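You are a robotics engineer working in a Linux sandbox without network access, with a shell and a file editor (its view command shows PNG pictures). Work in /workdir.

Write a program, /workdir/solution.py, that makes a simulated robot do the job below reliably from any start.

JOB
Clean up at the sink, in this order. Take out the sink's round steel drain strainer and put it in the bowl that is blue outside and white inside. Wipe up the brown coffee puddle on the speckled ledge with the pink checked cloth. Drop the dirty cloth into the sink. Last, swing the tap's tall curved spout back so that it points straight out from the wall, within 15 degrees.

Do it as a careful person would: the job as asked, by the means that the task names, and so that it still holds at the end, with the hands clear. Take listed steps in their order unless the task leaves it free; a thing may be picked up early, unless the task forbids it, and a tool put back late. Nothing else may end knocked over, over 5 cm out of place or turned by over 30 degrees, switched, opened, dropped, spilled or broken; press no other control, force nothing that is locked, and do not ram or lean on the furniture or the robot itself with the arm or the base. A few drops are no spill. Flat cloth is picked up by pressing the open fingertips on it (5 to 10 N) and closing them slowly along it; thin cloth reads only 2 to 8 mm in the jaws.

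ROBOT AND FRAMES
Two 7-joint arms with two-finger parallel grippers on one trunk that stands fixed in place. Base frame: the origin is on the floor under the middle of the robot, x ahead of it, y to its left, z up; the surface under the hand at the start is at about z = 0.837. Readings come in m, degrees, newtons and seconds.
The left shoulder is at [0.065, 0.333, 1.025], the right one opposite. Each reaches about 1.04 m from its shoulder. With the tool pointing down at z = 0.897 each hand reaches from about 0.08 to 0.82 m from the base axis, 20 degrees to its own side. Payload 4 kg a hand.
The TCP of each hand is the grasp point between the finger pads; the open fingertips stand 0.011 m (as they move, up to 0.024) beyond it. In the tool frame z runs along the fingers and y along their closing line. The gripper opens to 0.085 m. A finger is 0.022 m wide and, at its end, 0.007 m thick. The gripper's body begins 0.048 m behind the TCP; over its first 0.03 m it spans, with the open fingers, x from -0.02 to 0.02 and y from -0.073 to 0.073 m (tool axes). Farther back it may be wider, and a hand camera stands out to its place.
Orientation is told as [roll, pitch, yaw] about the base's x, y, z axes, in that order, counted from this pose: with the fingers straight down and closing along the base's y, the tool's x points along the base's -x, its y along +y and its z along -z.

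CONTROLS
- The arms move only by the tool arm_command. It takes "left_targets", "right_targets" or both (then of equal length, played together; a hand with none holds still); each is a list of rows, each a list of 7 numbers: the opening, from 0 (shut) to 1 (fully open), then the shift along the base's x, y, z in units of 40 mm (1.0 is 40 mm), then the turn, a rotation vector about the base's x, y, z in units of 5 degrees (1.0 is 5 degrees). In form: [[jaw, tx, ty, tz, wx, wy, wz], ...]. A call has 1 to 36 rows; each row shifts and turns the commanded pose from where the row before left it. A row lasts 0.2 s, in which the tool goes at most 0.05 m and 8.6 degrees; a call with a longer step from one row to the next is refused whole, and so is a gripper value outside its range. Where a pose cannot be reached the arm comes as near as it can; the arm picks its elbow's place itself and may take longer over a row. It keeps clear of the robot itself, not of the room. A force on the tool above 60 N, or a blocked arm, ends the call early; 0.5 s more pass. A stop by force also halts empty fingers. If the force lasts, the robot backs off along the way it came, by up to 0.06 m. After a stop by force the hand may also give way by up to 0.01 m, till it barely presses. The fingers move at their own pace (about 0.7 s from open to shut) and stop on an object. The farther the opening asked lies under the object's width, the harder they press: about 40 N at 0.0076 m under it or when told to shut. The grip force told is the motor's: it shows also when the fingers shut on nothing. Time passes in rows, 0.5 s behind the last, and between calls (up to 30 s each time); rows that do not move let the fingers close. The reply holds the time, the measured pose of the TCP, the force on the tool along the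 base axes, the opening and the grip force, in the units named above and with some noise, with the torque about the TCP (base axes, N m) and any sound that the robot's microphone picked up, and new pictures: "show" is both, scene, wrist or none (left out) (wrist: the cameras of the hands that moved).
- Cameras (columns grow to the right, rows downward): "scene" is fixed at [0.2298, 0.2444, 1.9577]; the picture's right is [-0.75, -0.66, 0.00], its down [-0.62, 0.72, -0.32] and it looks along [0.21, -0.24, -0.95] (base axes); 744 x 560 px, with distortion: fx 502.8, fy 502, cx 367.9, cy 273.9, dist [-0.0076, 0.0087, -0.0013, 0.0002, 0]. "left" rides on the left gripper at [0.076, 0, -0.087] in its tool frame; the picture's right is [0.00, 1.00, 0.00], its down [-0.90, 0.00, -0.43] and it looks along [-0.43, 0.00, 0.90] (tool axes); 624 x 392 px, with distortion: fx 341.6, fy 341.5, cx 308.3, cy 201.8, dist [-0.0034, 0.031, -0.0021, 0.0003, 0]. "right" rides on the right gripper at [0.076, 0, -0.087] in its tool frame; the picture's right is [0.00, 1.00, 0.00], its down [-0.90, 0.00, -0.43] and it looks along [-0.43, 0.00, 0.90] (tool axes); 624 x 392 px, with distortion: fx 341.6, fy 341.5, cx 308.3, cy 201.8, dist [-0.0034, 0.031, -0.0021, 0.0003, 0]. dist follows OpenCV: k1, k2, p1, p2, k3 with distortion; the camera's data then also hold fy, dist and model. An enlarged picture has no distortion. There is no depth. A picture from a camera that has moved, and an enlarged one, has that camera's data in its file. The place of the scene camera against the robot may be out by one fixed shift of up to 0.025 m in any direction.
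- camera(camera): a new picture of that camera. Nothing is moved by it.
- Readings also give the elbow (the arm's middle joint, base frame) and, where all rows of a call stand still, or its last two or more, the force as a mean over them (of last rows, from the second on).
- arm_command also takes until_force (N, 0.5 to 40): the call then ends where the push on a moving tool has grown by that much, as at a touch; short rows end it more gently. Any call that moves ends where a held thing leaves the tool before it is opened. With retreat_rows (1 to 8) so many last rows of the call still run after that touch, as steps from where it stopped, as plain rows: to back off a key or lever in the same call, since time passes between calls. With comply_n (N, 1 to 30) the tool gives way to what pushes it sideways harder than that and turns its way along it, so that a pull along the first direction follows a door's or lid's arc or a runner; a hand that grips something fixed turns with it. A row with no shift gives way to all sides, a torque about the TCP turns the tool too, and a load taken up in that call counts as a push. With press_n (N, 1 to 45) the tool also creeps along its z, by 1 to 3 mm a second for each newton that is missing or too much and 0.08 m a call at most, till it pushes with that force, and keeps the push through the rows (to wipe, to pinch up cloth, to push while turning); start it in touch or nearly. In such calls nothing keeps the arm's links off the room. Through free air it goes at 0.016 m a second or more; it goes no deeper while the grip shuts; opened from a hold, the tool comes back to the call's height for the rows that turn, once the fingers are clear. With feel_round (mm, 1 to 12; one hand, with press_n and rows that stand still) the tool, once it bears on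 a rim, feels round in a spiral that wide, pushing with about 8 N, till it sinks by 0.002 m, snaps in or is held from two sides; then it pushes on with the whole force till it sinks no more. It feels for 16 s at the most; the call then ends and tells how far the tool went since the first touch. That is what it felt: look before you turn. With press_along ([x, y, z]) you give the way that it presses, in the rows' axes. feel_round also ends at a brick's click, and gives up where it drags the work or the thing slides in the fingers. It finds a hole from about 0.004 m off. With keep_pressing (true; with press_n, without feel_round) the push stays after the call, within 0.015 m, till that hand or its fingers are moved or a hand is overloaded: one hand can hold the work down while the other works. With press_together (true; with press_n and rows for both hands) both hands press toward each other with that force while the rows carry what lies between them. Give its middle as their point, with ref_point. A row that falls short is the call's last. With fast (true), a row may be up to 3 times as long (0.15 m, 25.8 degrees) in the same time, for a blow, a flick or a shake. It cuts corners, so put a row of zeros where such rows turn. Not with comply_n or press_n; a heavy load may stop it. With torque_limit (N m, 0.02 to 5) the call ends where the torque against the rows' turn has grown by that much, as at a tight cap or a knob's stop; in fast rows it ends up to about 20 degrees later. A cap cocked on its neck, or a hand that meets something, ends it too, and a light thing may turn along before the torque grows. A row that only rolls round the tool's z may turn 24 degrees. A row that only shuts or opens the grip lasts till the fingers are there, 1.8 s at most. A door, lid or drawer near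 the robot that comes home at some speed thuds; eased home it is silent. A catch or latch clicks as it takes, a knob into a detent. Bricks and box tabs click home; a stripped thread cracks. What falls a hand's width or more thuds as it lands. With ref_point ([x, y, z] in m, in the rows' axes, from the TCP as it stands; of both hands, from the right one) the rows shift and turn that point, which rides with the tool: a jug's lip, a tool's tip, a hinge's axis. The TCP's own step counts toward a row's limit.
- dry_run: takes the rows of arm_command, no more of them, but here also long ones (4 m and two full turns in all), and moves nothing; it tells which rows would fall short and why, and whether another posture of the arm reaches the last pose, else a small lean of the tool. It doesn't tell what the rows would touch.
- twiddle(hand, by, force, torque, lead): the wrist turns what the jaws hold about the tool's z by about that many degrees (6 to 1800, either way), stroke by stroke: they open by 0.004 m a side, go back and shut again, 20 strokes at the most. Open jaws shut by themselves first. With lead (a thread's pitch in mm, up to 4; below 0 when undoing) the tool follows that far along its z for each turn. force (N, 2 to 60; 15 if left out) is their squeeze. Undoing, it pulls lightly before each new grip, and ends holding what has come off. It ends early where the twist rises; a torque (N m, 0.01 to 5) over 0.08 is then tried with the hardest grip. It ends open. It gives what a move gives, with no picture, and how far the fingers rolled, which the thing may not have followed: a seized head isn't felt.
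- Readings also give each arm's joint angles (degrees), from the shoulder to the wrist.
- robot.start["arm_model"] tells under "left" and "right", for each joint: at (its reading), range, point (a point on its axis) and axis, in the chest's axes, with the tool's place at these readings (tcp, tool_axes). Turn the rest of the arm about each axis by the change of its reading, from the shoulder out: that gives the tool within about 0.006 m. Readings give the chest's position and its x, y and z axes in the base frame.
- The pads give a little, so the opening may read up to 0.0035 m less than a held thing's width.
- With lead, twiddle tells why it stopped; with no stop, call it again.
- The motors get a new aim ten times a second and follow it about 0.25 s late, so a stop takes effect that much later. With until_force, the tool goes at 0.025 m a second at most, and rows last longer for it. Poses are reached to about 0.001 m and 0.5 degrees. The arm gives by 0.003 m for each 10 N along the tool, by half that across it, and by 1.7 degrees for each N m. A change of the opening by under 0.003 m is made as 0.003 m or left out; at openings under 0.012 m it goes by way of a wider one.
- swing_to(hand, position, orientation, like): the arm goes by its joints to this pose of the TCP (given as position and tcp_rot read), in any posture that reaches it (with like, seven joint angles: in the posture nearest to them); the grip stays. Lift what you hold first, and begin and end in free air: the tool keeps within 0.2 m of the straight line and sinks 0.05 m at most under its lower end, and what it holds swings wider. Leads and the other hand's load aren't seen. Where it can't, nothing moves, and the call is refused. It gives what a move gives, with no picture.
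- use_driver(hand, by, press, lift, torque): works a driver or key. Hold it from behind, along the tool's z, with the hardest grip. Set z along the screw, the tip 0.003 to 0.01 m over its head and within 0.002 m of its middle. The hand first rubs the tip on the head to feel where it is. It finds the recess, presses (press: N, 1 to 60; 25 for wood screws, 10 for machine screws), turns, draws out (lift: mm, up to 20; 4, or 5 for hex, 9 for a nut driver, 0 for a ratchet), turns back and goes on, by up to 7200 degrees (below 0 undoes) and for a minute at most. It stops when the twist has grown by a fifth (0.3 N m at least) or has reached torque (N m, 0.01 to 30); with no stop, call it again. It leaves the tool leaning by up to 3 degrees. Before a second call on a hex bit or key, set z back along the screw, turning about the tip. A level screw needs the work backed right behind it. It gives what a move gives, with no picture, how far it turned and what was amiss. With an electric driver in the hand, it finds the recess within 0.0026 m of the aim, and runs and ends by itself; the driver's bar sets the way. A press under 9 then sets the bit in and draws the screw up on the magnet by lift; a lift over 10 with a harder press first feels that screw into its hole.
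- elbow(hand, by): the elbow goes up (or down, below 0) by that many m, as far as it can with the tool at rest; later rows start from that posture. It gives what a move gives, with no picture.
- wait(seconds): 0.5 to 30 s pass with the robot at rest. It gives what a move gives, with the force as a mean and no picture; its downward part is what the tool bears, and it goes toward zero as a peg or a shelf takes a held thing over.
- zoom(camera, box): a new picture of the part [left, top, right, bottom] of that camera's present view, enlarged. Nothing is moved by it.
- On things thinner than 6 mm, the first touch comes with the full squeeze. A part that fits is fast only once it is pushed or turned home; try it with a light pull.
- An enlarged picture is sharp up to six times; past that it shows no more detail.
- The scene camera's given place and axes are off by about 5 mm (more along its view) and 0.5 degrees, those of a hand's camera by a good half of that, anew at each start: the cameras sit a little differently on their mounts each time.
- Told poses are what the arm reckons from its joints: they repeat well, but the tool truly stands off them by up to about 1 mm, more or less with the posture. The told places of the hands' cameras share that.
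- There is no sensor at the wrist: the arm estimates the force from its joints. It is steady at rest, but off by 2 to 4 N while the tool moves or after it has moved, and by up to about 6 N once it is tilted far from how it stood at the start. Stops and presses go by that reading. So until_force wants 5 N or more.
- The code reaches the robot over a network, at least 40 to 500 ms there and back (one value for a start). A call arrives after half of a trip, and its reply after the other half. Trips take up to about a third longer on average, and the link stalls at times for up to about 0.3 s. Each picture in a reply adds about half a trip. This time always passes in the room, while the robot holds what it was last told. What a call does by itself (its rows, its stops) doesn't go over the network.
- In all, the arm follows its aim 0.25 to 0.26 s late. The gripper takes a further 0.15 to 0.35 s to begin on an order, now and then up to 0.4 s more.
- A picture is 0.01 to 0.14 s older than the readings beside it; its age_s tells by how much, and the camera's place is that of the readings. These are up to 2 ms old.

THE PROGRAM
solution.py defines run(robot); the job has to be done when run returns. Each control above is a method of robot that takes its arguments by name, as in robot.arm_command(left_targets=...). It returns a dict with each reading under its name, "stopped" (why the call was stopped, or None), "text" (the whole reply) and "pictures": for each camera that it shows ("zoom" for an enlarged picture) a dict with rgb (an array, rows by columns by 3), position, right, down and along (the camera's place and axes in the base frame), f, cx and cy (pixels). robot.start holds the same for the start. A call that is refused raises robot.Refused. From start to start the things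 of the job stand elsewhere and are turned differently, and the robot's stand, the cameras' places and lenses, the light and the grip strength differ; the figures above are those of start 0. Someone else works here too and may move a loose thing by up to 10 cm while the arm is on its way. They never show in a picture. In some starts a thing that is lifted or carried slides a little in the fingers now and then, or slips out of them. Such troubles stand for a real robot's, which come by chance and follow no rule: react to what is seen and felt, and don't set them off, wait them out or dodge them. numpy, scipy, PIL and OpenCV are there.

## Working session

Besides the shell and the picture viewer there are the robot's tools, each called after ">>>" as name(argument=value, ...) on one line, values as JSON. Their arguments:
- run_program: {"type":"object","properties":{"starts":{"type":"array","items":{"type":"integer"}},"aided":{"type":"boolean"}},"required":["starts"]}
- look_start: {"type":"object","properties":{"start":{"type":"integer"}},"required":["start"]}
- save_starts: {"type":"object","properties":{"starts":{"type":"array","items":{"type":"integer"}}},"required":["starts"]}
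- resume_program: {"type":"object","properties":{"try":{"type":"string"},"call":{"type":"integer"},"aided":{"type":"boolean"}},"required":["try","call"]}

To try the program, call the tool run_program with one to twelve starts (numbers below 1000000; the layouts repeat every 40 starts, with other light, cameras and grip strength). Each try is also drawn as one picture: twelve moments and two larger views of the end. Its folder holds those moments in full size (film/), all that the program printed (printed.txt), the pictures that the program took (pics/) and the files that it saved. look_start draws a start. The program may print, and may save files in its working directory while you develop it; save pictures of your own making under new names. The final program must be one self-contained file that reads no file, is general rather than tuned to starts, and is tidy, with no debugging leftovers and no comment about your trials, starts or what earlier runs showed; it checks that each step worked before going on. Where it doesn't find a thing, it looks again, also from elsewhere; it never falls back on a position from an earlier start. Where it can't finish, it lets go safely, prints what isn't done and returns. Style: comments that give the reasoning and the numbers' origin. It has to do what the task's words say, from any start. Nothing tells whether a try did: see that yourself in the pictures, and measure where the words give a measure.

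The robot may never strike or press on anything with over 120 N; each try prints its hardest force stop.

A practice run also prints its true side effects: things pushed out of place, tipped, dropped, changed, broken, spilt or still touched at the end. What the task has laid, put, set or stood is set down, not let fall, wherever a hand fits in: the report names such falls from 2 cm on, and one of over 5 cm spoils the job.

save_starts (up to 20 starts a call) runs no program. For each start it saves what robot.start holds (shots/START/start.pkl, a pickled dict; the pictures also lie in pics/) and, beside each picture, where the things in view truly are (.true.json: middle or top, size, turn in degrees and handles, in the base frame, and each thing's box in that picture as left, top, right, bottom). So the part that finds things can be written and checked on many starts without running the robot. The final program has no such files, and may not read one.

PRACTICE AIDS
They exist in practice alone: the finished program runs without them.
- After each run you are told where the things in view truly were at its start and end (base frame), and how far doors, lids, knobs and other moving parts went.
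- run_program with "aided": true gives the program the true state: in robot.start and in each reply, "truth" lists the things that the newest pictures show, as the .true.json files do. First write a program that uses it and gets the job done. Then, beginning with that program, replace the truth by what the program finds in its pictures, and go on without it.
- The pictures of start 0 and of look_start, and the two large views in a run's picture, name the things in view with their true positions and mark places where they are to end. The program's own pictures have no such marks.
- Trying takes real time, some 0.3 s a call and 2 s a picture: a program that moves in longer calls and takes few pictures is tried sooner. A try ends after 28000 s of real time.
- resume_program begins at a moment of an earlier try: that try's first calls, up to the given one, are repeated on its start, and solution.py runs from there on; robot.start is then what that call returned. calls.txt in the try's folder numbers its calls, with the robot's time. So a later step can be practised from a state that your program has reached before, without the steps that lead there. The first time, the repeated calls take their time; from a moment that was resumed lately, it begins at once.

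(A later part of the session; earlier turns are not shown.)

View /workdir/dev/a.jpg

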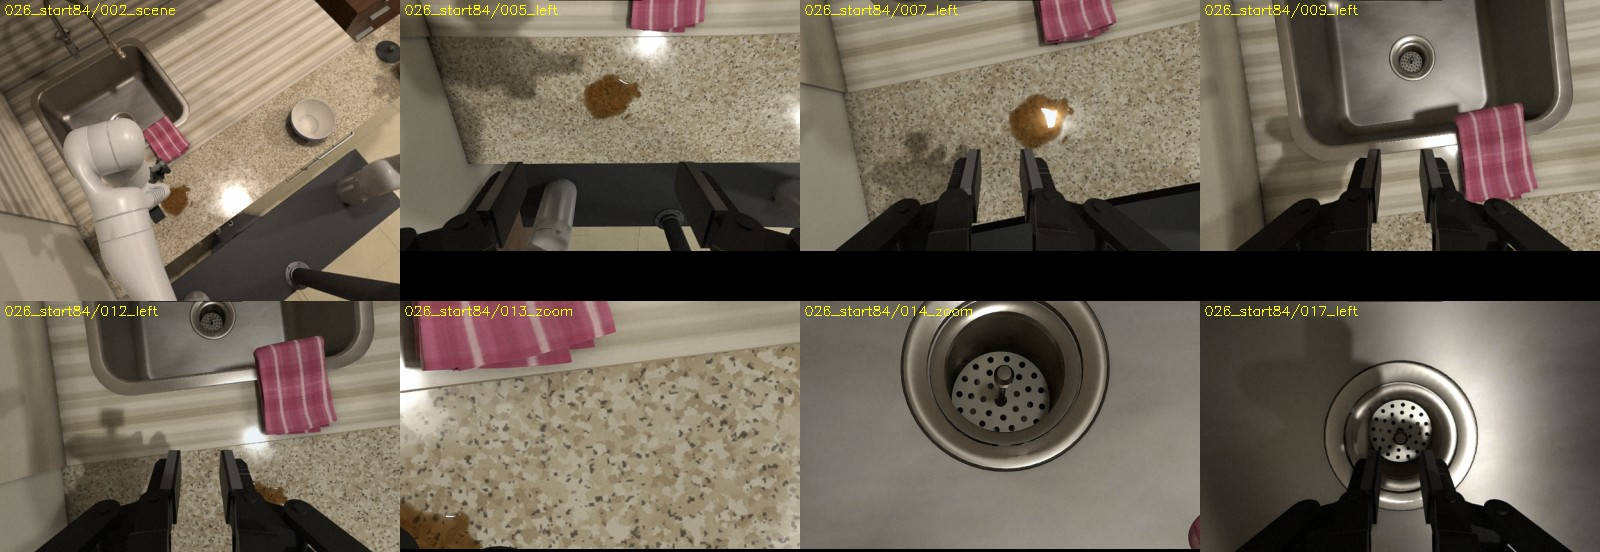

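>>> run_program(starts=[88,89,90,91,92,93,94,95,108,109,111,112])

```text
start 88: the program ran to its end; ended at 139 s after 66 calls; force stops 0; side effects: none; picture: runs/027_start88/film.png
truly, at the start (base frame, m): sink strainer middle [0.843, 0.251, 0.62], turned -78.0 degrees; cereal bowl middle [0.51, -0.128, 0.871], turned 55.0 degrees; checked cloth middle [0.612, 0.163, 0.847], its own corners [[0.541, 0.113, 0.848], [0.537, 0.195, 0.842], [0.537, 0.197, 0.855], [0.534, 0.13, 0.852]], 19% lying open; sink top [0.839, 0.254, 0.643], turned -90.0 degrees
truly, at the end (base frame, m): sink strainer middle [0.51, -0.128, 0.863], turned -115.0 degrees; cereal bowl middle [0.51, -0.128, 0.871], turned 55.0 degrees; checked cloth middle [0.838, 0.249, 0.651], its own corners [[0.77, 0.213, 0.651], [0.772, 0.282, 0.647], [0.769, 0.288, 0.658], [0.761, 0.224, 0.656]], 17% lying open; sink top [0.839, 0.254, 0.643], turned -90.0 degrees; tap spout middle [1.049, 0.254, 1.075], turned to 4.2 degrees (shut 0.0, open 60.0); tap nozzle middle [0.892, 0.256, 1.047], turned to -0.6 degrees (shut 0.0, open 28.0); cleaner spray trigger middle [0.42, -0.732, 1.014], turned to -0.0 degrees (shut 0.0, open 22.0); cleaner spray head middle [0.442, -0.74, 0.953], turned -20.0 degrees; tap lever middle [1.009, 0.255, 0.96], turned to 0.0 degrees (shut 0.0, open 90.0); mug middle [0.338, -0.739, 0.884], turned 70.0 degrees; sponge middle [0.34, -0.636, 0.853]; cleaner spray bottle middle [0.46, -0.746, 0.921], turned -20.0 degrees; washing-up liquid middle [0.465, -0.846, 0.935], turned -110.0 degrees; sink plug middle [0.455, -0.636, 0.851], turned -90.0 degrees; tumbler middle [0.34, -0.853, 0.883], turned -90.0 degrees
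truly, parts that move: tap nozzle turns from 0 (shut) to 28 (open) degrees: -0 at the start, -0.6 to -0 on the way, -0.6 at the end; top counter drawer slides from 0 (shut) to 380 (open) mm: 0 at the start, 0 to 0 on the way, 0 at the end; tap spout turns from 0 (shut) to 60 (open) degrees: 45 at the start, 4.2 to 45 on the way, 4.2 at the end; tap lever turns from 0 (shut) to 90 (open) degrees: 0 at the start, 0 to 0 on the way, 0 at the end; cleaner spray trigger turns from 0 (shut) to 22 (open) degrees: -0 at the start, -0 to -0 on the way, -0 at the end
Done: find the sink
Done: put the strainer in the bowl
Done: wipe up the puddle
Done: drop the cloth into the sink
Done: swing the spout straight

start 89: the program ran to its end; ended at 143 s after 66 calls; force stops 0; side effects: none; picture: runs/027_start89/film.png
truly, at the start (base frame, m): sink strainer middle [0.793, 0.251, 0.62], turned -78.0 degrees; cereal bowl middle [0.441, -0.127, 0.871], turned -71.0 degrees; checked cloth middle [0.562, 0.163, 0.847], its own corners [[0.491, 0.113, 0.848], [0.487, 0.195, 0.842], [0.487, 0.197, 0.855], [0.484, 0.13, 0.852]], 19% lying open; sink top [0.789, 0.254, 0.643], turned -90.0 degrees; tap spout middle [0.999, 0.253, 1.075], turned to 45.0 degrees (shut 0.0, open 60.0)
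truly, at the end (base frame, m): sink strainer middle [0.443, -0.128, 0.863], turned -120.0 degrees; cereal bowl middle [0.441, -0.127, 0.871], turned -71.0 degrees; checked cloth middle [0.783, 0.249, 0.652], its own corners [[0.716, 0.211, 0.65], [0.719, 0.286, 0.647], [0.716, 0.293, 0.658], [0.704, 0.228, 0.657]], 17% lying open; sink top [0.789, 0.254, 0.643], turned -90.0 degrees; tap spout middle [0.999, 0.254, 1.075], turned to 4.6 degrees (shut 0.0, open 60.0); tap nozzle middle [0.843, 0.255, 1.047], turned to -1.0 degrees (shut 0.0, open 28.0); cleaner spray trigger middle [0.37, -0.769, 1.014], turned to -0.0 degrees (shut 0.0, open 22.0); cleaner spray head middle [0.392, -0.778, 0.953], turned -20.0 degrees; tap lever middle [0.959, 0.255, 0.96], turned to 0.0 degrees (shut 0.0, open 90.0); tap hose middle [0.944, 0.256, 1.183], turned to -0.1 degrees (shut 0.0, open 22.0); nozzle cap middle [0.415, -0.884, 1.031], turned -110.0 degrees; cleaner spray bottle middle [0.41, -0.784, 0.921], turned -20.0 degrees; sponge middle [0.29, -0.674, 0.853]; mug middle [0.288, -0.776, 0.884], turned 70.0 degrees; sink plug middle [0.405, -0.674, 0.851], turned -90.0 degrees; washing-up liquid middle [0.415, -0.884, 0.935], turned -110.0 degrees
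truly, parts that move: tap spout turns from 0 (shut) to 60 (open) degrees: 45 at the start, 4.6 to 45 on the way, 4.6 at the end; tap nozzle turns from 0 (shut) to 28 (open) degrees: -0 at the start, -1 to -0 on the way, -1 at the end; tap hose turns from 0 (shut) to 22 (open) degrees: -0 at the start, -0.1 to -0 on the way, -0.1 at the end; tap lever turns from 0 (shut) to 90 (open) degrees: 0 at the start, 0 to 0 on the way, 0 at the end; top counter drawer slides from 0 (shut) to 380 (open) mm: 0 at the start, 0 to 0 on the way, 0 at the end; left sink cupboard door turns from 0 (shut) to 80 (open) degrees: 0 at the start, 0 to 0 on the way, 0 at the end; cleaner spray trigger turns from 0 (shut) to 22 (open) degrees: -0 at the start, -0 to -0 on the way, -0 at the end
Done: find the sink
Done: put the strainer in the bowl
Done: wipe up the puddle
Done: drop the cloth into the sink
Done: swing the spout straight

start 90: the program ran to its end; ended at 143 s after 66 calls; force stops 0; side effects: none; picture: runs/027_start90/film.png
truly, at the start (base frame, m): sink strainer middle [0.793, 0.251, 0.62], turned -78.0 degrees; cereal bowl middle [0.298, -0.01, 0.871], turned 161.0 degrees; checked cloth middle [0.562, 0.163, 0.847], its own corners [[0.491, 0.113, 0.848], [0.487, 0.195, 0.842], [0.487, 0.197, 0.855], [0.484, 0.13, 0.852]], 19% lying open; sink top [0.789, 0.254, 0.643], turned -90.0 degrees; tap spout middle [0.999, 0.253, 1.075], turned to 45.0 degrees (shut 0.0, open 60.0)
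truly, at the end (base frame, m): sink strainer middle [0.297, -0.007, 0.863], turned -122.0 degrees; cereal bowl middle [0.298, -0.009, 0.871], turned 161.0 degrees; checked cloth middle [0.785, 0.25, 0.65], its own corners [[0.717, 0.21, 0.649], [0.723, 0.288, 0.646], [0.717, 0.294, 0.656], [0.706, 0.227, 0.651]], 17% lying open; sink top [0.789, 0.254, 0.643], turned -90.0 degrees; tap spout middle [0.999, 0.254, 1.075], turned to 3.6 degrees (shut 0.0, open 60.0); tap nozzle middle [0.843, 0.258, 1.047], turned to -0.8 degrees (shut 0.0, open 28.0); cleaner spray head middle [0.392, -0.658, 0.953], turned -20.0 degrees; cleaner spray trigger middle [0.37, -0.649, 1.014], turned to -0.0 degrees (shut 0.0, open 22.0); nozzle cap middle [0.415, -0.764, 1.031], turned -110.0 degrees; tap lever middle [0.959, 0.255, 0.96], turned to 0.0 degrees (shut 0.0, open 90.0); tap hose middle [0.944, 0.257, 1.183], turned to -0.1 degrees (shut 0.0, open 22.0); cleaner spray bottle middle [0.41, -0.664, 0.921], turned -20.0 degrees; mug middle [0.288, -0.657, 0.884], turned 70.0 degrees; washing-up liquid middle [0.415, -0.764, 0.935], turned -110.0 degrees; sponge middle [0.29, -0.554, 0.853]; tumbler middle [0.29, -0.771, 0.883], turned -90.0 degrees
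truly, parts that move: tap spout turns from 0 (shut) to 60 (open) degrees: 45 at the start, 3.6 to 45 on the way, 3.6 at the end; cleaner spray trigger turns from 0 (shut) to 22 (open) degrees: -0 at the start, -0 to -0 on the way, -0 at the end; tap nozzle turns from 0 (shut) to 28 (open) degrees: -0 at the start, -0.8 to -0 on the way, -0.8 at the end; tap hose turns from 0 (shut) to 22 (open) degrees: -0 at the start, -0.1 to -0 on the way, -0.1 at the end; tap lever turns from 0 (shut) to 90 (open) degrees: 0 at the start, 0 to 0 on the way, 0 at the end; top counter drawer slides from 0 (shut) to 380 (open) mm: 0 at the start, 0 to 0 on the way, 0 at the end
Done: find the sink
Done: put the strainer in the bowl
Done: wipe up the puddle
Done: drop the cloth into the sink
Done: swing the spout straight

start 91: the program ran to its end; ended at 150 s after 66 calls; force stops 0; side effects: none; picture: runs/027_start91/film.png
truly, at the start (base frame, m): sink strainer middle [0.843, 0.301, 0.62], turned -78.0 degrees; cereal bowl middle [0.45, -0.199, 0.871], turned 137.0 degrees; checked cloth middle [0.612, 0.213, 0.847], its own corners [[0.541, 0.163, 0.848], [0.537, 0.245, 0.842], [0.537, 0.247, 0.855], [0.534, 0.18, 0.852]], 19% lying open; sink top [0.839, 0.304, 0.643], turned -90.0 degrees; tap spout middle [1.049, 0.303, 1.075], turned to 45.0 degrees (shut 0.0, open 60.0)
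truly, at the end (base frame, m): sink strainer middle [0.453, -0.195, 0.865], turned -121.0 degrees; cereal bowl middle [0.451, -0.199, 0.871], turned 137.0 degrees; checked cloth middle [0.835, 0.303, 0.652], its own corners [[0.777, 0.257, 0.65], [0.769, 0.331, 0.649], [0.764, 0.338, 0.66], [0.76, 0.273, 0.654]], 16% lying open; sink top [0.839, 0.304, 0.643], turned -90.0 degrees; tap spout middle [1.049, 0.304, 1.075], turned to 3.7 degrees (shut 0.0, open 60.0); tap nozzle middle [0.893, 0.307, 1.047], turned to -1.0 degrees (shut 0.0, open 28.0); cleaner spray trigger middle [0.42, -0.732, 1.014], turned to -0.0 degrees (shut 0.0, open 22.0); cleaner spray head middle [0.442, -0.74, 0.953], turned -20.0 degrees; tap lever middle [1.009, 0.305, 0.96], turned to 0.0 degrees (shut 0.0, open 90.0); tap hose middle [0.994, 0.307, 1.183], turned to -0.2 degrees (shut 0.0, open 22.0); nozzle cap middle [0.465, -0.846, 1.031], turned -110.0 degrees; mug middle [0.338, -0.739, 0.884], turned 70.0 degrees; cleaner spray bottle middle [0.46, -0.746, 0.921], turned -20.0 degrees; sponge middle [0.34, -0.636, 0.853]; washing-up liquid middle [0.465, -0.846, 0.935], turned -110.0 degrees; sink plug middle [0.455, -0.636, 0.851], turned -90.0 degrees
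truly, parts that move: tap spout turns from 0 (shut) to 60 (open) degrees: 45 at the start, 3.7 to 45 on the way, 3.7 at the end; cleaner spray trigger turns from 0 (shut) to 22 (open) degrees: -0 at the start, -0 to -0 on the way, -0 at the end; tap nozzle turns from 0 (shut) to 28 (open) degrees: -0 at the start, -1 to -0 on the way, -1 at the end; tap hose turns from 0 (shut) to 22 (open) degrees: -0 at the start, -0.2 to -0 on the way, -0.2 at the end; tap lever turns from 0 (shut) to 90 (open) degrees: 0 at the start, 0 to 0 on the way, 0 at the end; top counter drawer slides from 0 (shut) to 380 (open) mm: 0 at the start, 0 to 0 on the way, 0 at the end; middle counter drawer slides from 0 (shut) to 380 (open) mm: 0 at the start, 0 to 0 on the way, 0 at the end
Done: find the sink
Done: put the strainer in the bowl
Done: wipe up the puddle
Done: drop the cloth into the sink
Done: swing the spout straight

start 92: the program ran to its end; ended at 142 s after 66 calls; force stops 0; side effects: none; picture: runs/027_start92/film.png
truly, at the start (base frame, m): sink strainer middle [0.793, 0.301, 0.62], turned -78.0 degrees; cereal bowl middle [0.367, -0.054, 0.871], turned -15.0 degrees; checked cloth middle [0.562, 0.213, 0.847], its own corners [[0.491, 0.163, 0.848], [0.487, 0.245, 0.842], [0.487, 0.247, 0.855], [0.484, 0.18, 0.852]], 19% lying open; sink top [0.789, 0.304, 0.643], turned -90.0 degrees
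truly, at the end (base frame, m): sink strainer middle [0.37, -0.054, 0.863], turned -118.0 degrees; cereal bowl middle [0.368, -0.054, 0.871], turned -16.0 degrees; checked cloth middle [0.783, 0.295, 0.653], its own corners [[0.717, 0.256, 0.649], [0.717, 0.327, 0.647], [0.717, 0.337, 0.657], [0.706, 0.273, 0.656]], 16% lying open; sink top [0.789, 0.304, 0.643], turned -90.0 degrees; tap spout middle [0.999, 0.304, 1.075], turned to 6.1 degrees (shut 0.0, open 60.0); tap nozzle middle [0.844, 0.301, 1.046], turned to -0.8 degrees (shut 0.0, open 28.0); cleaner spray head middle [0.392, -0.719, 0.953], turned -20.0 degrees; cleaner spray trigger middle [0.37, -0.71, 1.014], turned to -0.0 degrees (shut 0.0, open 22.0); tap lever middle [0.959, 0.305, 0.96], turned to 0.0 degrees (shut 0.0, open 90.0); nozzle cap middle [0.415, -0.825, 1.031], turned -110.0 degrees; tap hose middle [0.944, 0.305, 1.183], turned to -0.5 degrees (shut 0.0, open 22.0); cleaner spray bottle middle [0.41, -0.725, 0.921], turned -20.0 degrees; mug middle [0.288, -0.718, 0.884], turned 70.0 degrees; sponge middle [0.29, -0.615, 0.853]; washing-up liquid middle [0.415, -0.825, 0.935], turned -110.0 degrees; sink plug middle [0.405, -0.615, 0.851], turned -90.0 degrees
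truly, parts that move: tap nozzle turns from 0 (shut) to 28 (open) degrees: -0 at the start, -0.8 to -0 on the way, -0.8 at the end; tap lever turns from 0 (shut) to 90 (open) degrees: 0 at the start, 0 to 0 on the way, 0 at the end; tap spout turns from 0 (shut) to 60 (open) degrees: 45 at the start, 6.1 to 45 on the way, 6.1 at the end; tap hose turns from 0 (shut) to 22 (open) degrees: -0 at the start, -0.5 to -0 on the way, -0.5 at the end; cleaner spray trigger turns from 0 (shut) to 22 (open) degrees: -0 at the start, -0 to -0 on the way, -0 at the end
Done: find the sink
Done: put the strainer in the bowl
Done: wipe up the puddle
Done: drop the cloth into the sink
Done: swing the spout straight

start 93: the program ran to its end; ended at 134 s after 66 calls; force stops 0; side effects: none; picture: runs/027_start93/film.png
truly, at the start (base frame, m): sink strainer middle [0.793, 0.301, 0.62], turned -78.0 degrees; cereal bowl middle [0.375, -0.253, 0.871], turned 93.0 degrees; checked cloth middle [0.562, 0.213, 0.847], its own corners [[0.491, 0.163, 0.848], [0.487, 0.245, 0.842], [0.487, 0.247, 0.855], [0.484, 0.18, 0.852]], 19% lying open; sink top [0.789, 0.304, 0.643], turned -90.0 degrees; tap spout middle [0.999, 0.303, 1.075], turned to 45.0 degrees (shut 0.0, open 60.0)
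truly, at the end (base frame, m): sink strainer middle [0.377, -0.255, 0.863], turned -132.0 degrees; cereal bowl middle [0.375, -0.253, 0.871], turned 93.0 degrees; checked cloth middle [0.785, 0.298, 0.652], its own corners [[0.722, 0.254, 0.649], [0.719, 0.331, 0.646], [0.714, 0.335, 0.656], [0.708, 0.27, 0.656]], 17% lying open; sink top [0.789, 0.304, 0.643], turned -90.0 degrees; tap spout middle [0.999, 0.304, 1.075], turned to 5.0 degrees (shut 0.0, open 60.0); tap nozzle middle [0.843, 0.304, 1.047], turned to -1.1 degrees (shut 0.0, open 28.0); cleaner spray head middle [0.392, -0.72, 0.953], turned -20.0 degrees; cleaner spray trigger middle [0.37, -0.712, 1.014], turned to -0.0 degrees (shut 0.0, open 22.0); tap lever middle [0.959, 0.306, 0.96], turned to 0.0 degrees (shut 0.0, open 90.0); nozzle cap middle [0.415, -0.827, 1.031], turned -110.0 degrees; tap hose middle [0.944, 0.306, 1.183], turned to -0.1 degrees (shut 0.0, open 22.0); cleaner spray bottle middle [0.41, -0.727, 0.921], turned -20.0 degrees; mug middle [0.288, -0.719, 0.884], turned 70.0 degrees; sponge middle [0.29, -0.617, 0.853]; washing-up liquid middle [0.415, -0.827, 0.935], turned -110.0 degrees; sink plug middle [0.405, -0.617, 0.851], turned -90.0 degrees
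truly, parts that move: tap spout turns from 0 (shut) to 60 (open) degrees: 45 at the start, 5 to 45 on the way, 5 at the end; tap nozzle turns from 0 (shut) to 28 (open) degrees: -0 at the start, -1.1 to -0 on the way, -1.1 at the end; tap hose turns from 0 (shut) to 22 (open) degrees: -0 at the start, -0.1 to -0 on the way, -0.1 at the end; tap lever turns from 0 (shut) to 90 (open) degrees: 0 at the start, 0 to 0 on the way, 0 at the end; top counter drawer slides from 0 (shut) to 380 (open) mm: 0 at the start, 0 to 0 on the way, 0 at the end; cleaner spray trigger turns from 0 (shut) to 22 (open) degrees: -0 at the start, -0 to -0 on the way, -0 at the end
Done: find the sink
Done: put the strainer in the bowl
Done: wipe up the puddle
Done: drop the cloth into the sink
Done: swing the spout straight

start 94: the program ran to its end; ended at 128 s after 66 calls; force stops 0; side effects: none; picture: runs/027_start94/film.png
truly, at the start (base frame, m): sink strainer middle [0.793, 0.201, 0.62], turned -78.0 degrees; cereal bowl middle [0.369, 0.006, 0.871], turned -53.0 degrees; checked cloth middle [0.562, 0.113, 0.847], its own corners [[0.491, 0.063, 0.848], [0.487, 0.145, 0.842], [0.487, 0.147, 0.855], [0.484, 0.08, 0.852]], 19% lying open; sink top [0.789, 0.204, 0.643], turned -90.0 degrees; tap spout middle [0.999, 0.203, 1.075], turned to 45.0 degrees (shut 0.0, open 60.0)
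truly, at the end (base frame, m): sink strainer middle [0.367, 0.006, 0.863], turned -114.0 degrees; cereal bowl middle [0.369, 0.006, 0.871], turned -53.0 degrees; checked cloth middle [0.784, 0.198, 0.651], its own corners [[0.711, 0.167, 0.649], [0.728, 0.244, 0.644], [0.728, 0.252, 0.654], [0.704, 0.188, 0.653]], 16% lying open; sink top [0.789, 0.204, 0.643], turned -90.0 degrees; tap spout middle [0.999, 0.204, 1.075], turned to 5.6 degrees (shut 0.0, open 60.0); tap nozzle middle [0.844, 0.202, 1.046], turned to -1.3 degrees (shut 0.0, open 28.0); cleaner spray trigger middle [0.37, -0.787, 1.014], turned to -0.0 degrees (shut 0.0, open 22.0); cleaner spray head middle [0.392, -0.796, 0.953], turned -20.0 degrees; tap lever middle [0.959, 0.205, 0.96], turned to 0.0 degrees (shut 0.0, open 90.0); tap hose middle [0.944, 0.205, 1.183], turned to -0.2 degrees (shut 0.0, open 22.0); nozzle cap middle [0.415, -0.902, 1.031], turned -110.0 degrees; sponge middle [0.29, -0.692, 0.853]; cleaner spray bottle middle [0.41, -0.802, 0.921], turned -20.0 degrees; mug middle [0.288, -0.795, 0.884], turned 70.0 degrees; sink plug middle [0.405, -0.692, 0.851], turned -90.0 degrees
truly, parts that move: tap spout turns from 0 (shut) to 60 (open) degrees: 45 at the start, 5.6 to 45 on the way, 5.6 at the end; tap nozzle turns from 0 (shut) to 28 (open) degrees: -0 at the start, -1.3 to -0 on the way, -1.3 at the end; tap hose turns from 0 (shut) to 22 (open) degrees: -0 at the start, -0.2 to -0 on the way, -0.2 at the end; tap lever turns from 0 (shut) to 90 (open) degrees: 0 at the start, 0 to 0 on the way, 0 at the end; right sink cupboard door turns from 0 (shut) to 100 (open) degrees: 0 at the start, 0 to 0 on the way, 0 at the end; left sink cupboard door turns from 0 (shut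) to 80 (open) degrees: 0 at the start, 0 to 0 on the way, 0 at the end; cleaner spray trigger turns from 0 (shut) to 22 (open) degrees: -0 at the start, -0 to -0 on the way, -0 at the end
Done: find the sink
Done: put the strainer in the bowl
Done: wipe up the puddle
Done: drop the cloth into the sink
Done: swing the spout straight

start 95: the program ran to its end; ended at 128 s after 66 calls; force stops 0; side effects: none; picture: runs/027_start95/film.png
truly, at the start (base frame, m): sink strainer middle [0.793, 0.251, 0.62], turned -78.0 degrees; cereal bowl middle [0.287, 0.048, 0.871], turned 7.0 degrees; checked cloth middle [0.562, 0.163, 0.847], its own corners [[0.491, 0.113, 0.848], [0.487, 0.195, 0.842], [0.487, 0.197, 0.855], [0.484, 0.13, 0.852]], 19% lying open; sink top [0.789, 0.254, 0.643], turned -90.0 degrees; tap spout middle [0.999, 0.253, 1.075], turned to 45.0 degrees (shut 0.0, open 60.0)
truly, at the end (base frame, m): sink strainer middle [0.287, 0.046, 0.863], turned -120.0 degrees; cereal bowl middle [0.287, 0.048, 0.871], turned 7.0 degrees; checked cloth middle [0.783, 0.245, 0.651], its own corners [[0.713, 0.211, 0.649], [0.72, 0.284, 0.644], [0.723, 0.295, 0.655], [0.704, 0.23, 0.655]], 17% lying open; sink top [0.789, 0.254, 0.643], turned -90.0 degrees; tap spout middle [0.999, 0.254, 1.075], turned to 5.6 degrees (shut 0.0, open 60.0); tap nozzle middle [0.843, 0.252, 1.047], turned to -0.8 degrees (shut 0.0, open 28.0); cleaner spray head middle [0.392, -0.682, 0.953], turned -20.0 degrees; cleaner spray trigger middle [0.37, -0.673, 1.014], turned to -0.0 degrees (shut 0.0, open 22.0); nozzle cap middle [0.415, -0.788, 1.031], turned -110.0 degrees; tap lever middle [0.959, 0.255, 0.96], turned to 0.0 degrees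 (shut 0.0, open 90.0); tap hose middle [0.944, 0.255, 1.183], turned to -0.2 degrees (shut 0.0, open 22.0); cleaner spray bottle middle [0.41, -0.688, 0.921], turned -20.0 degrees; mug middle [0.288, -0.68, 0.884], turned 70.0 degrees; washing-up liquid middle [0.415, -0.788, 0.935], turned -110.0 degrees; sponge middle [0.29, -0.578, 0.853]; tumbler middle [0.29, -0.795, 0.883], turned -90.0 degrees
truly, parts that move: tap spout turns from 0 (shut) to 60 (open) degrees: 45 at the start, 5.6 to 45 on the way, 5.6 at the end; tap nozzle turns from 0 (shut) to 28 (open) degrees: -0 at the start, -0.8 to -0 on the way, -0.8 at the end; tap hose turns from 0 (shut) to 22 (open) degrees: -0 at the start, -0.2 to -0 on the way, -0.2 at the end; tap lever turns from 0 (shut) to 90 (open) degrees: 0 at the start, 0 to 0 on the way, 0 at the end; cleaner spray trigger turns from 0 (shut) to 22 (open) degrees: -0 at the start, -0 to -0 on the way, -0 at the end
Done: find the sink
Done: put the strainer in the bowl
Done: wipe up the puddle
Done: drop the cloth into the sink
Done: swing the spout straight

start 108: the program ran to its end; ended at 151 s after 66 calls; force stops 0; side effects: none; picture: runs/027_start108/film.png
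truly, at the start (base frame, m): sink strainer middle [0.793, 0.201, 0.62], turned -78.0 degrees; cereal bowl middle [0.301, -0.09, 0.871], turned -99.0 degrees; checked cloth middle [0.562, 0.113, 0.847], its own corners [[0.491, 0.063, 0.848], [0.487, 0.145, 0.842], [0.487, 0.147, 0.855], [0.484, 0.08, 0.852]], 19% lying open; sink top [0.789, 0.204, 0.643], turned -90.0 degrees; tap spout middle [0.999, 0.203, 1.075], turned to 45.0 degrees (shut 0.0, open 60.0)
truly, at the end (base frame, m): sink strainer middle [0.303, -0.091, 0.863], turned -127.0 degrees; cereal bowl middle [0.301, -0.09, 0.871], turned -99.0 degrees; checked cloth middle [0.786, 0.2, 0.651], its own corners [[0.718, 0.162, 0.65], [0.725, 0.241, 0.647], [0.721, 0.248, 0.658], [0.707, 0.182, 0.653]], 17% lying open; sink top [0.789, 0.204, 0.643], turned -90.0 degrees; tap spout middle [0.999, 0.204, 1.075], turned to 3.7 degrees (shut 0.0, open 60.0); tap nozzle middle [0.843, 0.207, 1.047], turned to -0.7 degrees (shut 0.0, open 28.0); tap lever middle [0.959, 0.205, 0.96], turned to 0.0 degrees (shut 0.0, open 90.0); tap hose middle [0.944, 0.207, 1.183], turned to -0.1 degrees (shut 0.0, open 22.0); cleaner spray trigger middle [0.37, -0.836, 1.014], turned to -0.0 degrees (shut 0.0, open 22.0); cleaner spray head middle [0.392, -0.845, 0.953], turned -20.0 degrees; nozzle cap middle [0.415, -0.951, 1.031], turned -110.0 degrees; sponge middle [0.29, -0.741, 0.853]; cleaner spray bottle middle [0.41, -0.851, 0.921], turned -20.0 degrees; sink plug middle [0.405, -0.741, 0.851], turned -90.0 degrees; mug middle [0.288, -0.844, 0.884], turned 70.0 degrees
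truly, parts that move: tap spout turns from 0 (shut) to 60 (open) degrees: 45 at the start, 3.7 to 45 on the way, 3.7 at the end; tap nozzle turns from 0 (shut) to 28 (open) degrees: -0 at the start, -0.7 to -0 on the way, -0.7 at the end; tap hose turns from 0 (shut) to 22 (open) degrees: -0 at the start, -0.1 to -0 on the way, -0.1 at the end; tap lever turns from 0 (shut) to 90 (open) degrees: 0 at the start, 0 to 0 on the way, 0 at the end; top counter drawer slides from 0 (shut) to 380 (open) mm: 0 at the start, 0 to 0 on the way, 0 at the end; right sink cupboard door turns from 0 (shut) to 100 (open) degrees: 0 at the start, 0 to 0 on the way, 0 at the end; left sink cupboard door turns from 0 (shut) to 80 (open) degrees: 0 at the start, 0 to 0 on the way, 0 at the end; cleaner spray trigger turns from 0 (shut) to 22 (open) degrees: -0 at the start, -0 to -0 on the way, -0 at the end
Done: find the sink
Done: put the strainer in the bowl
Done: wipe up the puddle
Done: drop the cloth into the sink
Done: swing the spout straight

start 109: the program ran to its end; ended at 151 s after 66 calls; force stops 0; side effects: none; picture: runs/027_start109/film.png
truly, at the start (base frame, m): sink strainer middle [0.793, 0.301, 0.62], turned -78.0 degrees; cereal bowl middle [0.377, -0.063, 0.871], turned -79.0 degrees; checked cloth middle [0.562, 0.213, 0.847], its own corners [[0.491, 0.163, 0.848], [0.487, 0.245, 0.842], [0.487, 0.247, 0.855], [0.484, 0.18, 0.852]], 19% lying open; sink top [0.789, 0.304, 0.643], turned -90.0 degrees; tap spout middle [0.999, 0.303, 1.075], turned to 45.0 degrees (shut 0.0, open 60.0)
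truly, at the end (base frame, m): sink strainer middle [0.379, -0.062, 0.863], turned -118.0 degrees; cereal bowl middle [0.377, -0.063, 0.871], turned -79.0 degrees; checked cloth middle [0.785, 0.301, 0.651], its own corners [[0.723, 0.254, 0.65], [0.721, 0.332, 0.645], [0.713, 0.339, 0.654], [0.708, 0.273, 0.652]], 17% lying open; sink top [0.789, 0.304, 0.643], turned -90.0 degrees; tap spout middle [0.999, 0.304, 1.075], turned to 4.5 degrees (shut 0.0, open 60.0); tap nozzle middle [0.843, 0.305, 1.047], turned to -1.0 degrees (shut 0.0, open 28.0); cleaner spray trigger middle [0.402, -0.77, 1.014], turned to -0.0 degrees (shut 0.0, open 22.0); cleaner spray head middle [0.424, -0.779, 0.953], turned -20.0 degrees; tap lever middle [0.959, 0.305, 0.96], turned to 0.0 degrees (shut 0.0, open 90.0); tap hose middle [0.944, 0.306, 1.183], turned to -0.1 degrees (shut 0.0, open 22.0); nozzle cap middle [0.447, -0.885, 1.031], turned -110.0 degrees; sponge middle [0.322, -0.675, 0.853]; cleaner spray bottle middle [0.442, -0.785, 0.921], turned -20.0 degrees; mug middle [0.32, -0.778, 0.884], turned 70.0 degrees; sink plug middle [0.437, -0.675, 0.851], turned -90.0 degrees
truly, parts that move: tap spout turns from 0 (shut) to 60 (open) degrees: 45 at the start, 4.5 to 45 on the way, 4.5 at the end; tap nozzle turns from 0 (shut) to 28 (open) degrees: -0 at the start, -1 to -0 on the way, -1 at the end; tap hose turns from 0 (shut) to 22 (open) degrees: -0 at the start, -0.1 to -0 on the way, -0.1 at the end; tap lever turns from 0 (shut) to 90 (open) degrees: 0 at the start, 0 to 0 on the way, 0 at the end; top counter drawer slides from 0 (shut) to 380 (open) mm: 0 at the start, 0 to 0 on the way, 0 at the end; cleaner spray trigger turns from 0 (shut) to 22 (open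) degrees: -0 at the start, -0 to -0 on the way, -0 at the end
Done: find the sink
Done: put the strainer in the bowl
Done: wipe up the puddle
Done: drop the cloth into the sink
Done: swing the spout straight

start 111: the program ran to its end; ended at 128 s after 66 calls; force stops 0; side effects: none; picture: runs/027_start111/film.png
truly, at the start (base frame, m): sink strainer middle [0.793, 0.301, 0.62], turned -78.0 degrees; cereal bowl middle [0.378, -0.216, 0.871], turned -115.0 degrees; checked cloth middle [0.562, 0.213, 0.847], its own corners [[0.491, 0.163, 0.848], [0.487, 0.245, 0.842], [0.487, 0.247, 0.855], [0.484, 0.18, 0.852]], 19% lying open; sink top [0.789, 0.304, 0.643], turned -90.0 degrees
truly, at the end (base frame, m): sink strainer middle [0.376, -0.214, 0.863], turned -129.0 degrees; cereal bowl middle [0.378, -0.216, 0.871], turned -115.0 degrees; checked cloth middle [0.78, 0.299, 0.652], its own corners [[0.714, 0.257, 0.65], [0.713, 0.329, 0.647], [0.71, 0.336, 0.658], [0.703, 0.271, 0.657]], 17% lying open; sink top [0.789, 0.304, 0.643], turned -90.0 degrees; tap spout middle [0.999, 0.304, 1.075], turned to 5.3 degrees (shut 0.0, open 60.0); tap nozzle middle [0.844, 0.303, 1.047], turned to -1.1 degrees (shut 0.0, open 28.0); cleaner spray head middle [0.392, -0.737, 0.953], turned -20.0 degrees; cleaner spray trigger middle [0.37, -0.728, 1.014], turned to -0.0 degrees (shut 0.0, open 22.0); tap lever middle [0.959, 0.305, 0.96], turned to 0.0 degrees (shut 0.0, open 90.0); tap hose middle [0.944, 0.306, 1.183], turned to -0.1 degrees (shut 0.0, open 22.0); nozzle cap middle [0.415, -0.843, 1.031], turned -110.0 degrees; cleaner spray bottle middle [0.41, -0.743, 0.921], turned -20.0 degrees; mug middle [0.288, -0.736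, 0.884], turned 70.0 degrees; sponge middle [0.29, -0.633, 0.853]; washing-up liquid middle [0.415, -0.843, 0.935], turned -110.0 degrees; sink plug middle [0.405, -0.633, 0.851], turned -90.0 degrees
truly, parts that move: tap nozzle turns from 0 (shut) to 28 (open) degrees: -0 at the start, -1.1 to -0 on the way, -1.1 at the end; tap spout turns from 0 (shut) to 60 (open) degrees: 45 at the start, 5.3 to 45 on the way, 5.3 at the end; tap lever turns from 0 (shut) to 90 (open) degrees: 0 at the start, 0 to 0 on the way, 0 at the end; tap hose turns from 0 (shut) to 22 (open) degrees: -0 at the start, -0.1 to -0 on the way, -0.1 at the end; cleaner spray trigger turns from 0 (shut) to 22 (open) degrees: -0 at the start, -0 to -0 on the way, -0 at the end
Done: find the sink
Done: put the strainer in the bowl
Done: wipe up the puddle
Done: drop the cloth into the sink
Done: swing the spout straight

start 112: the program ran to its end; ended at 135 s after 66 calls; force stops 0; side effects: none; picture: runs/027_start112/film.png
truly, at the start (base frame, m): sink strainer middle [0.793, 0.301, 0.62], turned -78.0 degrees; cereal bowl middle [0.319, -0.166, 0.871], turned 160.0 degrees; checked cloth middle [0.562, 0.213, 0.847], its own corners [[0.491, 0.163, 0.848], [0.487, 0.245, 0.842], [0.487, 0.247, 0.855], [0.484, 0.18, 0.852]], 19% lying open; sink top [0.789, 0.304, 0.643], turned -90.0 degrees; tap spout middle [0.999, 0.303, 1.075], turned to 45.0 degrees (shut 0.0, open 60.0)
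truly, at the end (base frame, m): sink strainer middle [0.318, -0.165, 0.863], turned -133.0 degrees; cereal bowl middle [0.319, -0.166, 0.871], turned 160.0 degrees; checked cloth middle [0.784, 0.298, 0.652], its own corners [[0.719, 0.254, 0.648], [0.721, 0.334, 0.644], [0.715, 0.338, 0.655], [0.707, 0.271, 0.652]], 17% lying open; sink top [0.789, 0.304, 0.643], turned -90.0 degrees; tap spout middle [0.999, 0.304, 1.075], turned to 4.5 degrees (shut 0.0, open 60.0); tap nozzle middle [0.843, 0.305, 1.047], turned to -1.0 degrees (shut 0.0, open 28.0); cleaner spray head middle [0.392, -0.727, 0.953], turned -20.0 degrees; cleaner spray trigger middle [0.37, -0.718, 1.014], turned to -0.0 degrees (shut 0.0, open 22.0); tap lever middle [0.959, 0.305, 0.96], turned to 0.0 degrees (shut 0.0, open 90.0); tap hose middle [0.944, 0.306, 1.183], turned to -0.2 degrees (shut 0.0, open 22.0); nozzle cap middle [0.415, -0.833, 1.031], turned -110.0 degrees; cleaner spray bottle middle [0.41, -0.733, 0.921], turned -20.0 degrees; mug middle [0.288, -0.726, 0.884], turned 70.0 degrees; sponge middle [0.29, -0.623, 0.853]; washing-up liquid middle [0.415, -0.833, 0.935], turned -110.0 degrees; sink plug middle [0.405, -0.623, 0.851], turned -90.0 degrees
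truly, parts that move: tap spout turns from 0 (shut) to 60 (open) degrees: 45 at the start, 4.5 to 45 on the way, 4.5 at the end; cleaner spray trigger turns from 0 (shut) to 22 (open) degrees: -0 at the start, -0 to -0 on the way, -0 at the end; tap nozzle turns from 0 (shut) to 28 (open) degrees: -0 at the start, -1 to -0 on the way, -1 at the end; tap hose turns from 0 (shut) to 22 (open) degrees: -0 at the start, -0.2 to -0 on the way, -0.2 at the end; tap lever turns from 0 (shut) to 90 (open) degrees: 0 at the start, 0 to 0 on the way, 0 at the end; top counter drawer slides from 0 (shut) to 380 (open) mm: 0 at the start, 0 to 0 on the way, 0 at the end; left sink cupboard door turns from 0 (shut) to 80 (open) degrees: 0 at the start, 0 to 0 on the way, 0 at the end
Done: find the sink
Done: put the strainer in the bowl
Done: wipe up the puddle
Done: drop the cloth into the sink
Done: swing the spout straight
```

```bash
cd /workdir; cmp solution.py dev/final_026.py && cmp solution.py runs/027_start112/solution.py && echo same; python3 - <<'E'
import glob,cv2,numpy as np,os
S=[88,89,90,91,92,93,94,95,108,109,111,112]
tiles=[]
for s in S:
    d=f'runs/027_start{s}/pics'
    rs=sorted(glob.glob(d+'/*_right.png'))[1:]
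    zs=sorted(glob.glob(d+'/*_zoom.png'))[-2:]
    pair=[]
    for z,t in ((zs[0],'before'),(zs[-1],'after')):
        im=cv2.resize(cv2.imread(z),(266,230),interpolation=cv2.INTER_AREA); cv2.putText(im,f'{s} {t}',(4,16),0,.55,(255,0,0),2); pair.append(im)
    tiles.append(np.hstack(pair))
cv2.imwrite('dev/a.jpg',np.vstack([np.hstack(tiles[i:i+3]) for i in range(0,12,3)]),[1,92])
# end views of all 24 and the carried strainer
ends=[];carry=[]
for d in sorted(glob.glob('runs/02[67]_start*'),key=lambda d:int(d.split('start')[1])):
    s=d.split('start')[1]
    im=cv2.imread(sorted(glob.glob(d+'/film/*.png'))[-1]); im=cv2.resize(im,(266,200),interpolation=cv2.INTER_AREA); cv2.putText(im,s,(4,16),0,.55,(0,255,255),2); ends.append(im)
    ps=sorted(glob.glob(d+'/pics/*.png')); k=[i for i,p in enumerate(ps) if 'scene' in p][2]
    im=cv2.resize(cv2.imread(ps[k+1]),(266,167),interpolation=cv2.INTER_AREA); cv2.putText(im,s,(4,16),0,.55,(0,255,255),2); carry.append(im)
for n,t in (('b',ends),('c',carry)):
    cv2.imwrite(f'dev/{n}.jpg',np.vstack([np.hstack(t[i:i+6]) for i in range(0,24,6)]),[1,92])
E
grep -l "Trying again" runs/02[67]_start*/printed.txt
```

```text
same
```

View /workdir/dev/a.jpg

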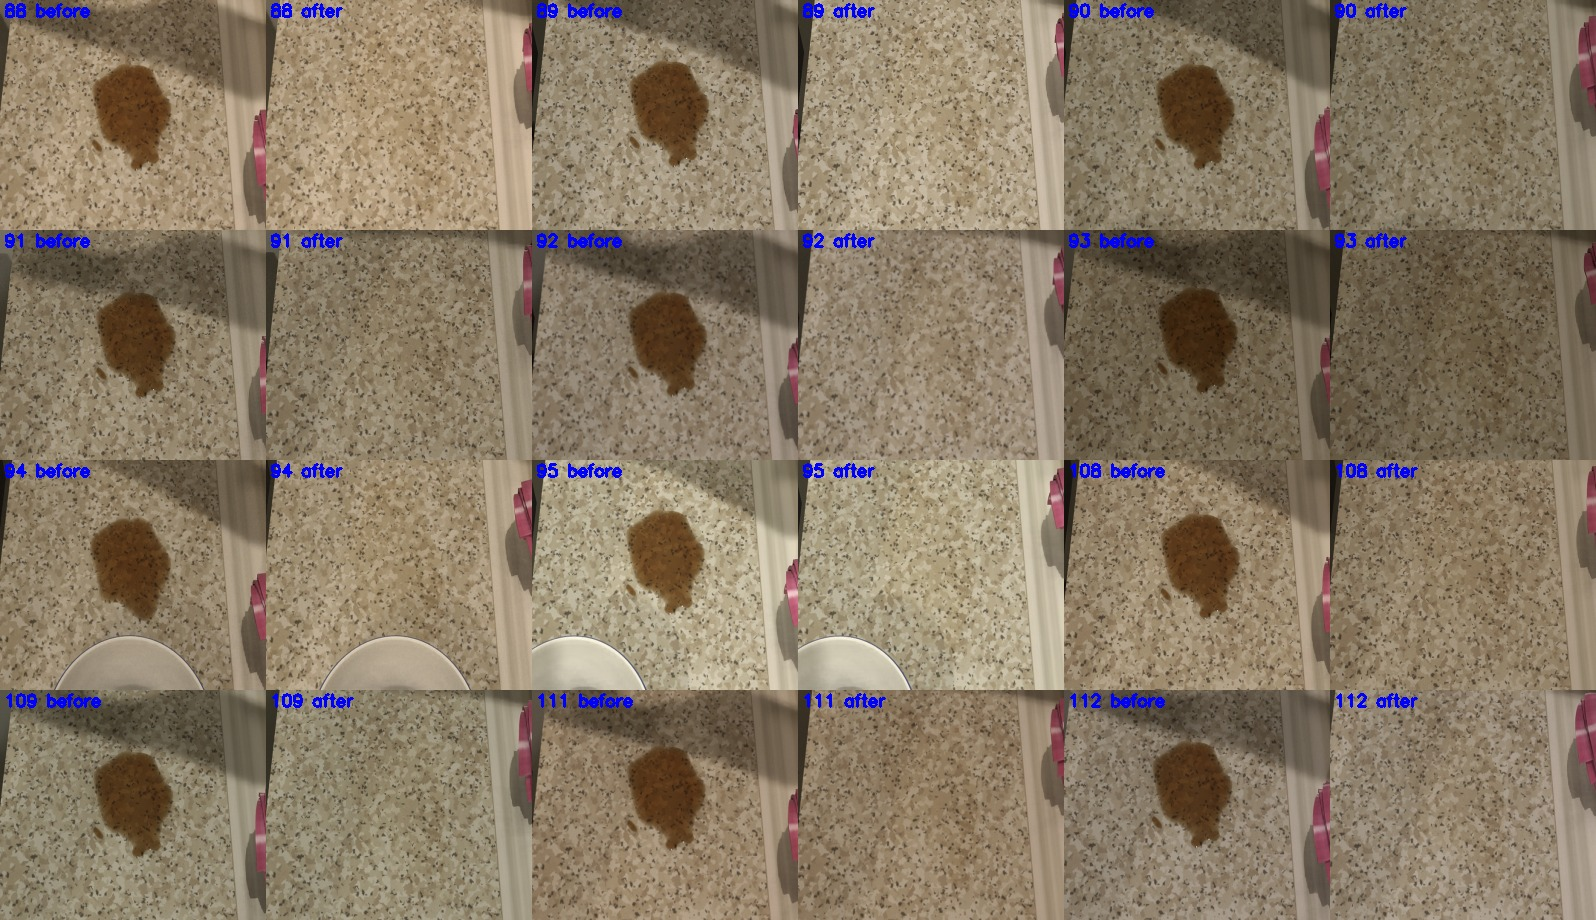

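View /workdir/dev/b.jpg

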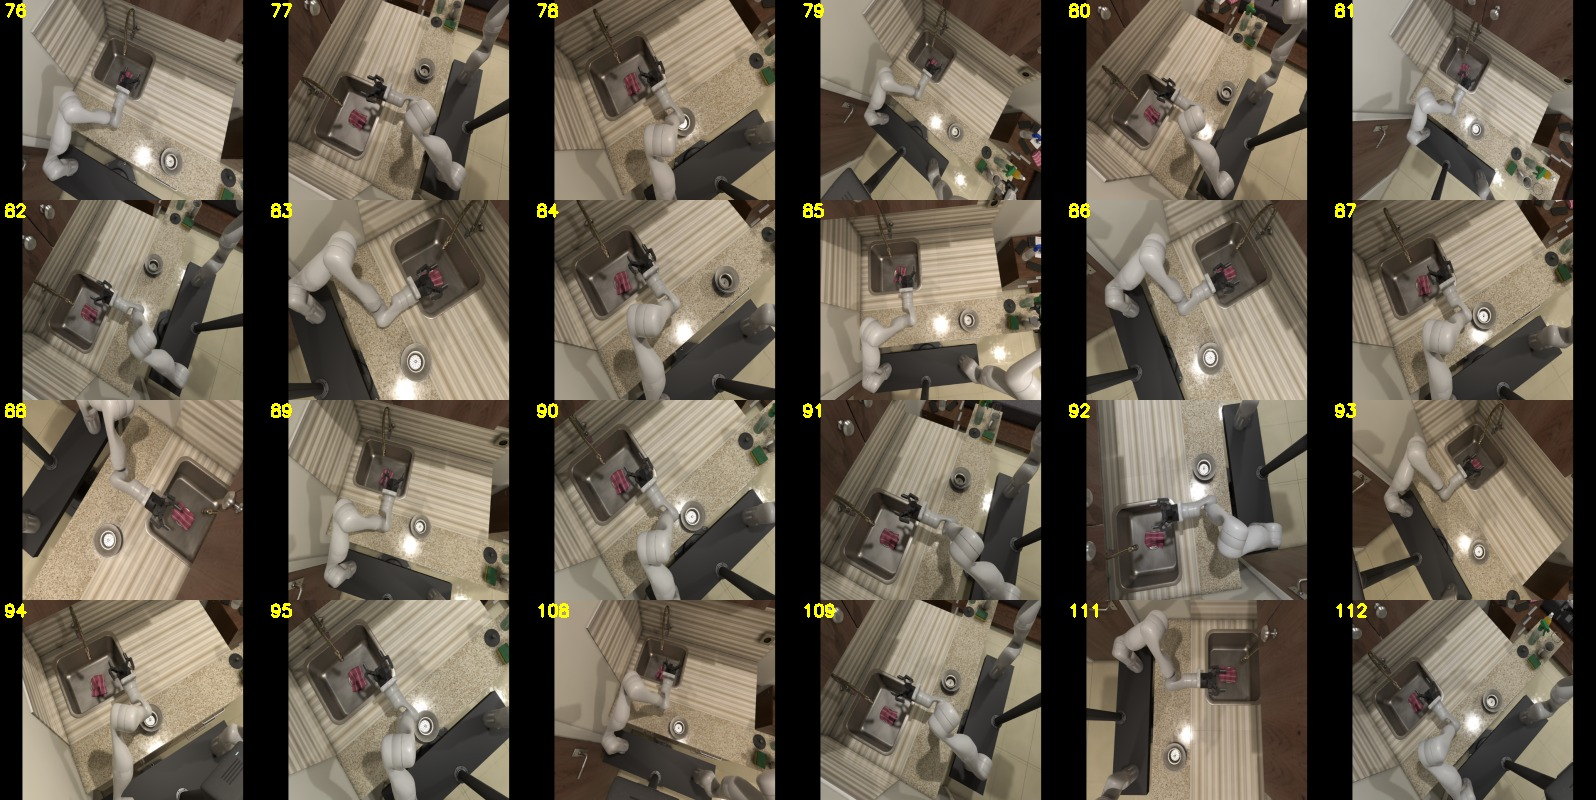

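View /workdir/dev/c.jpg

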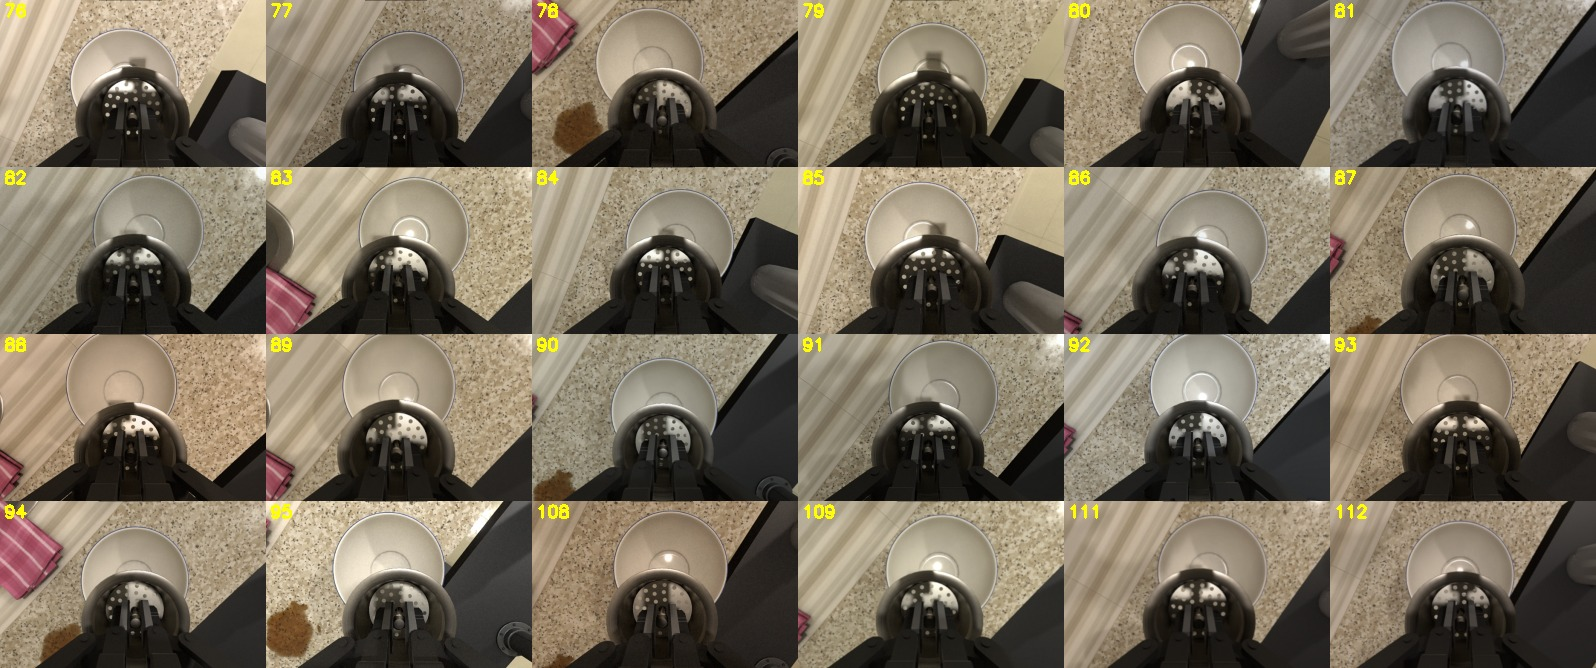

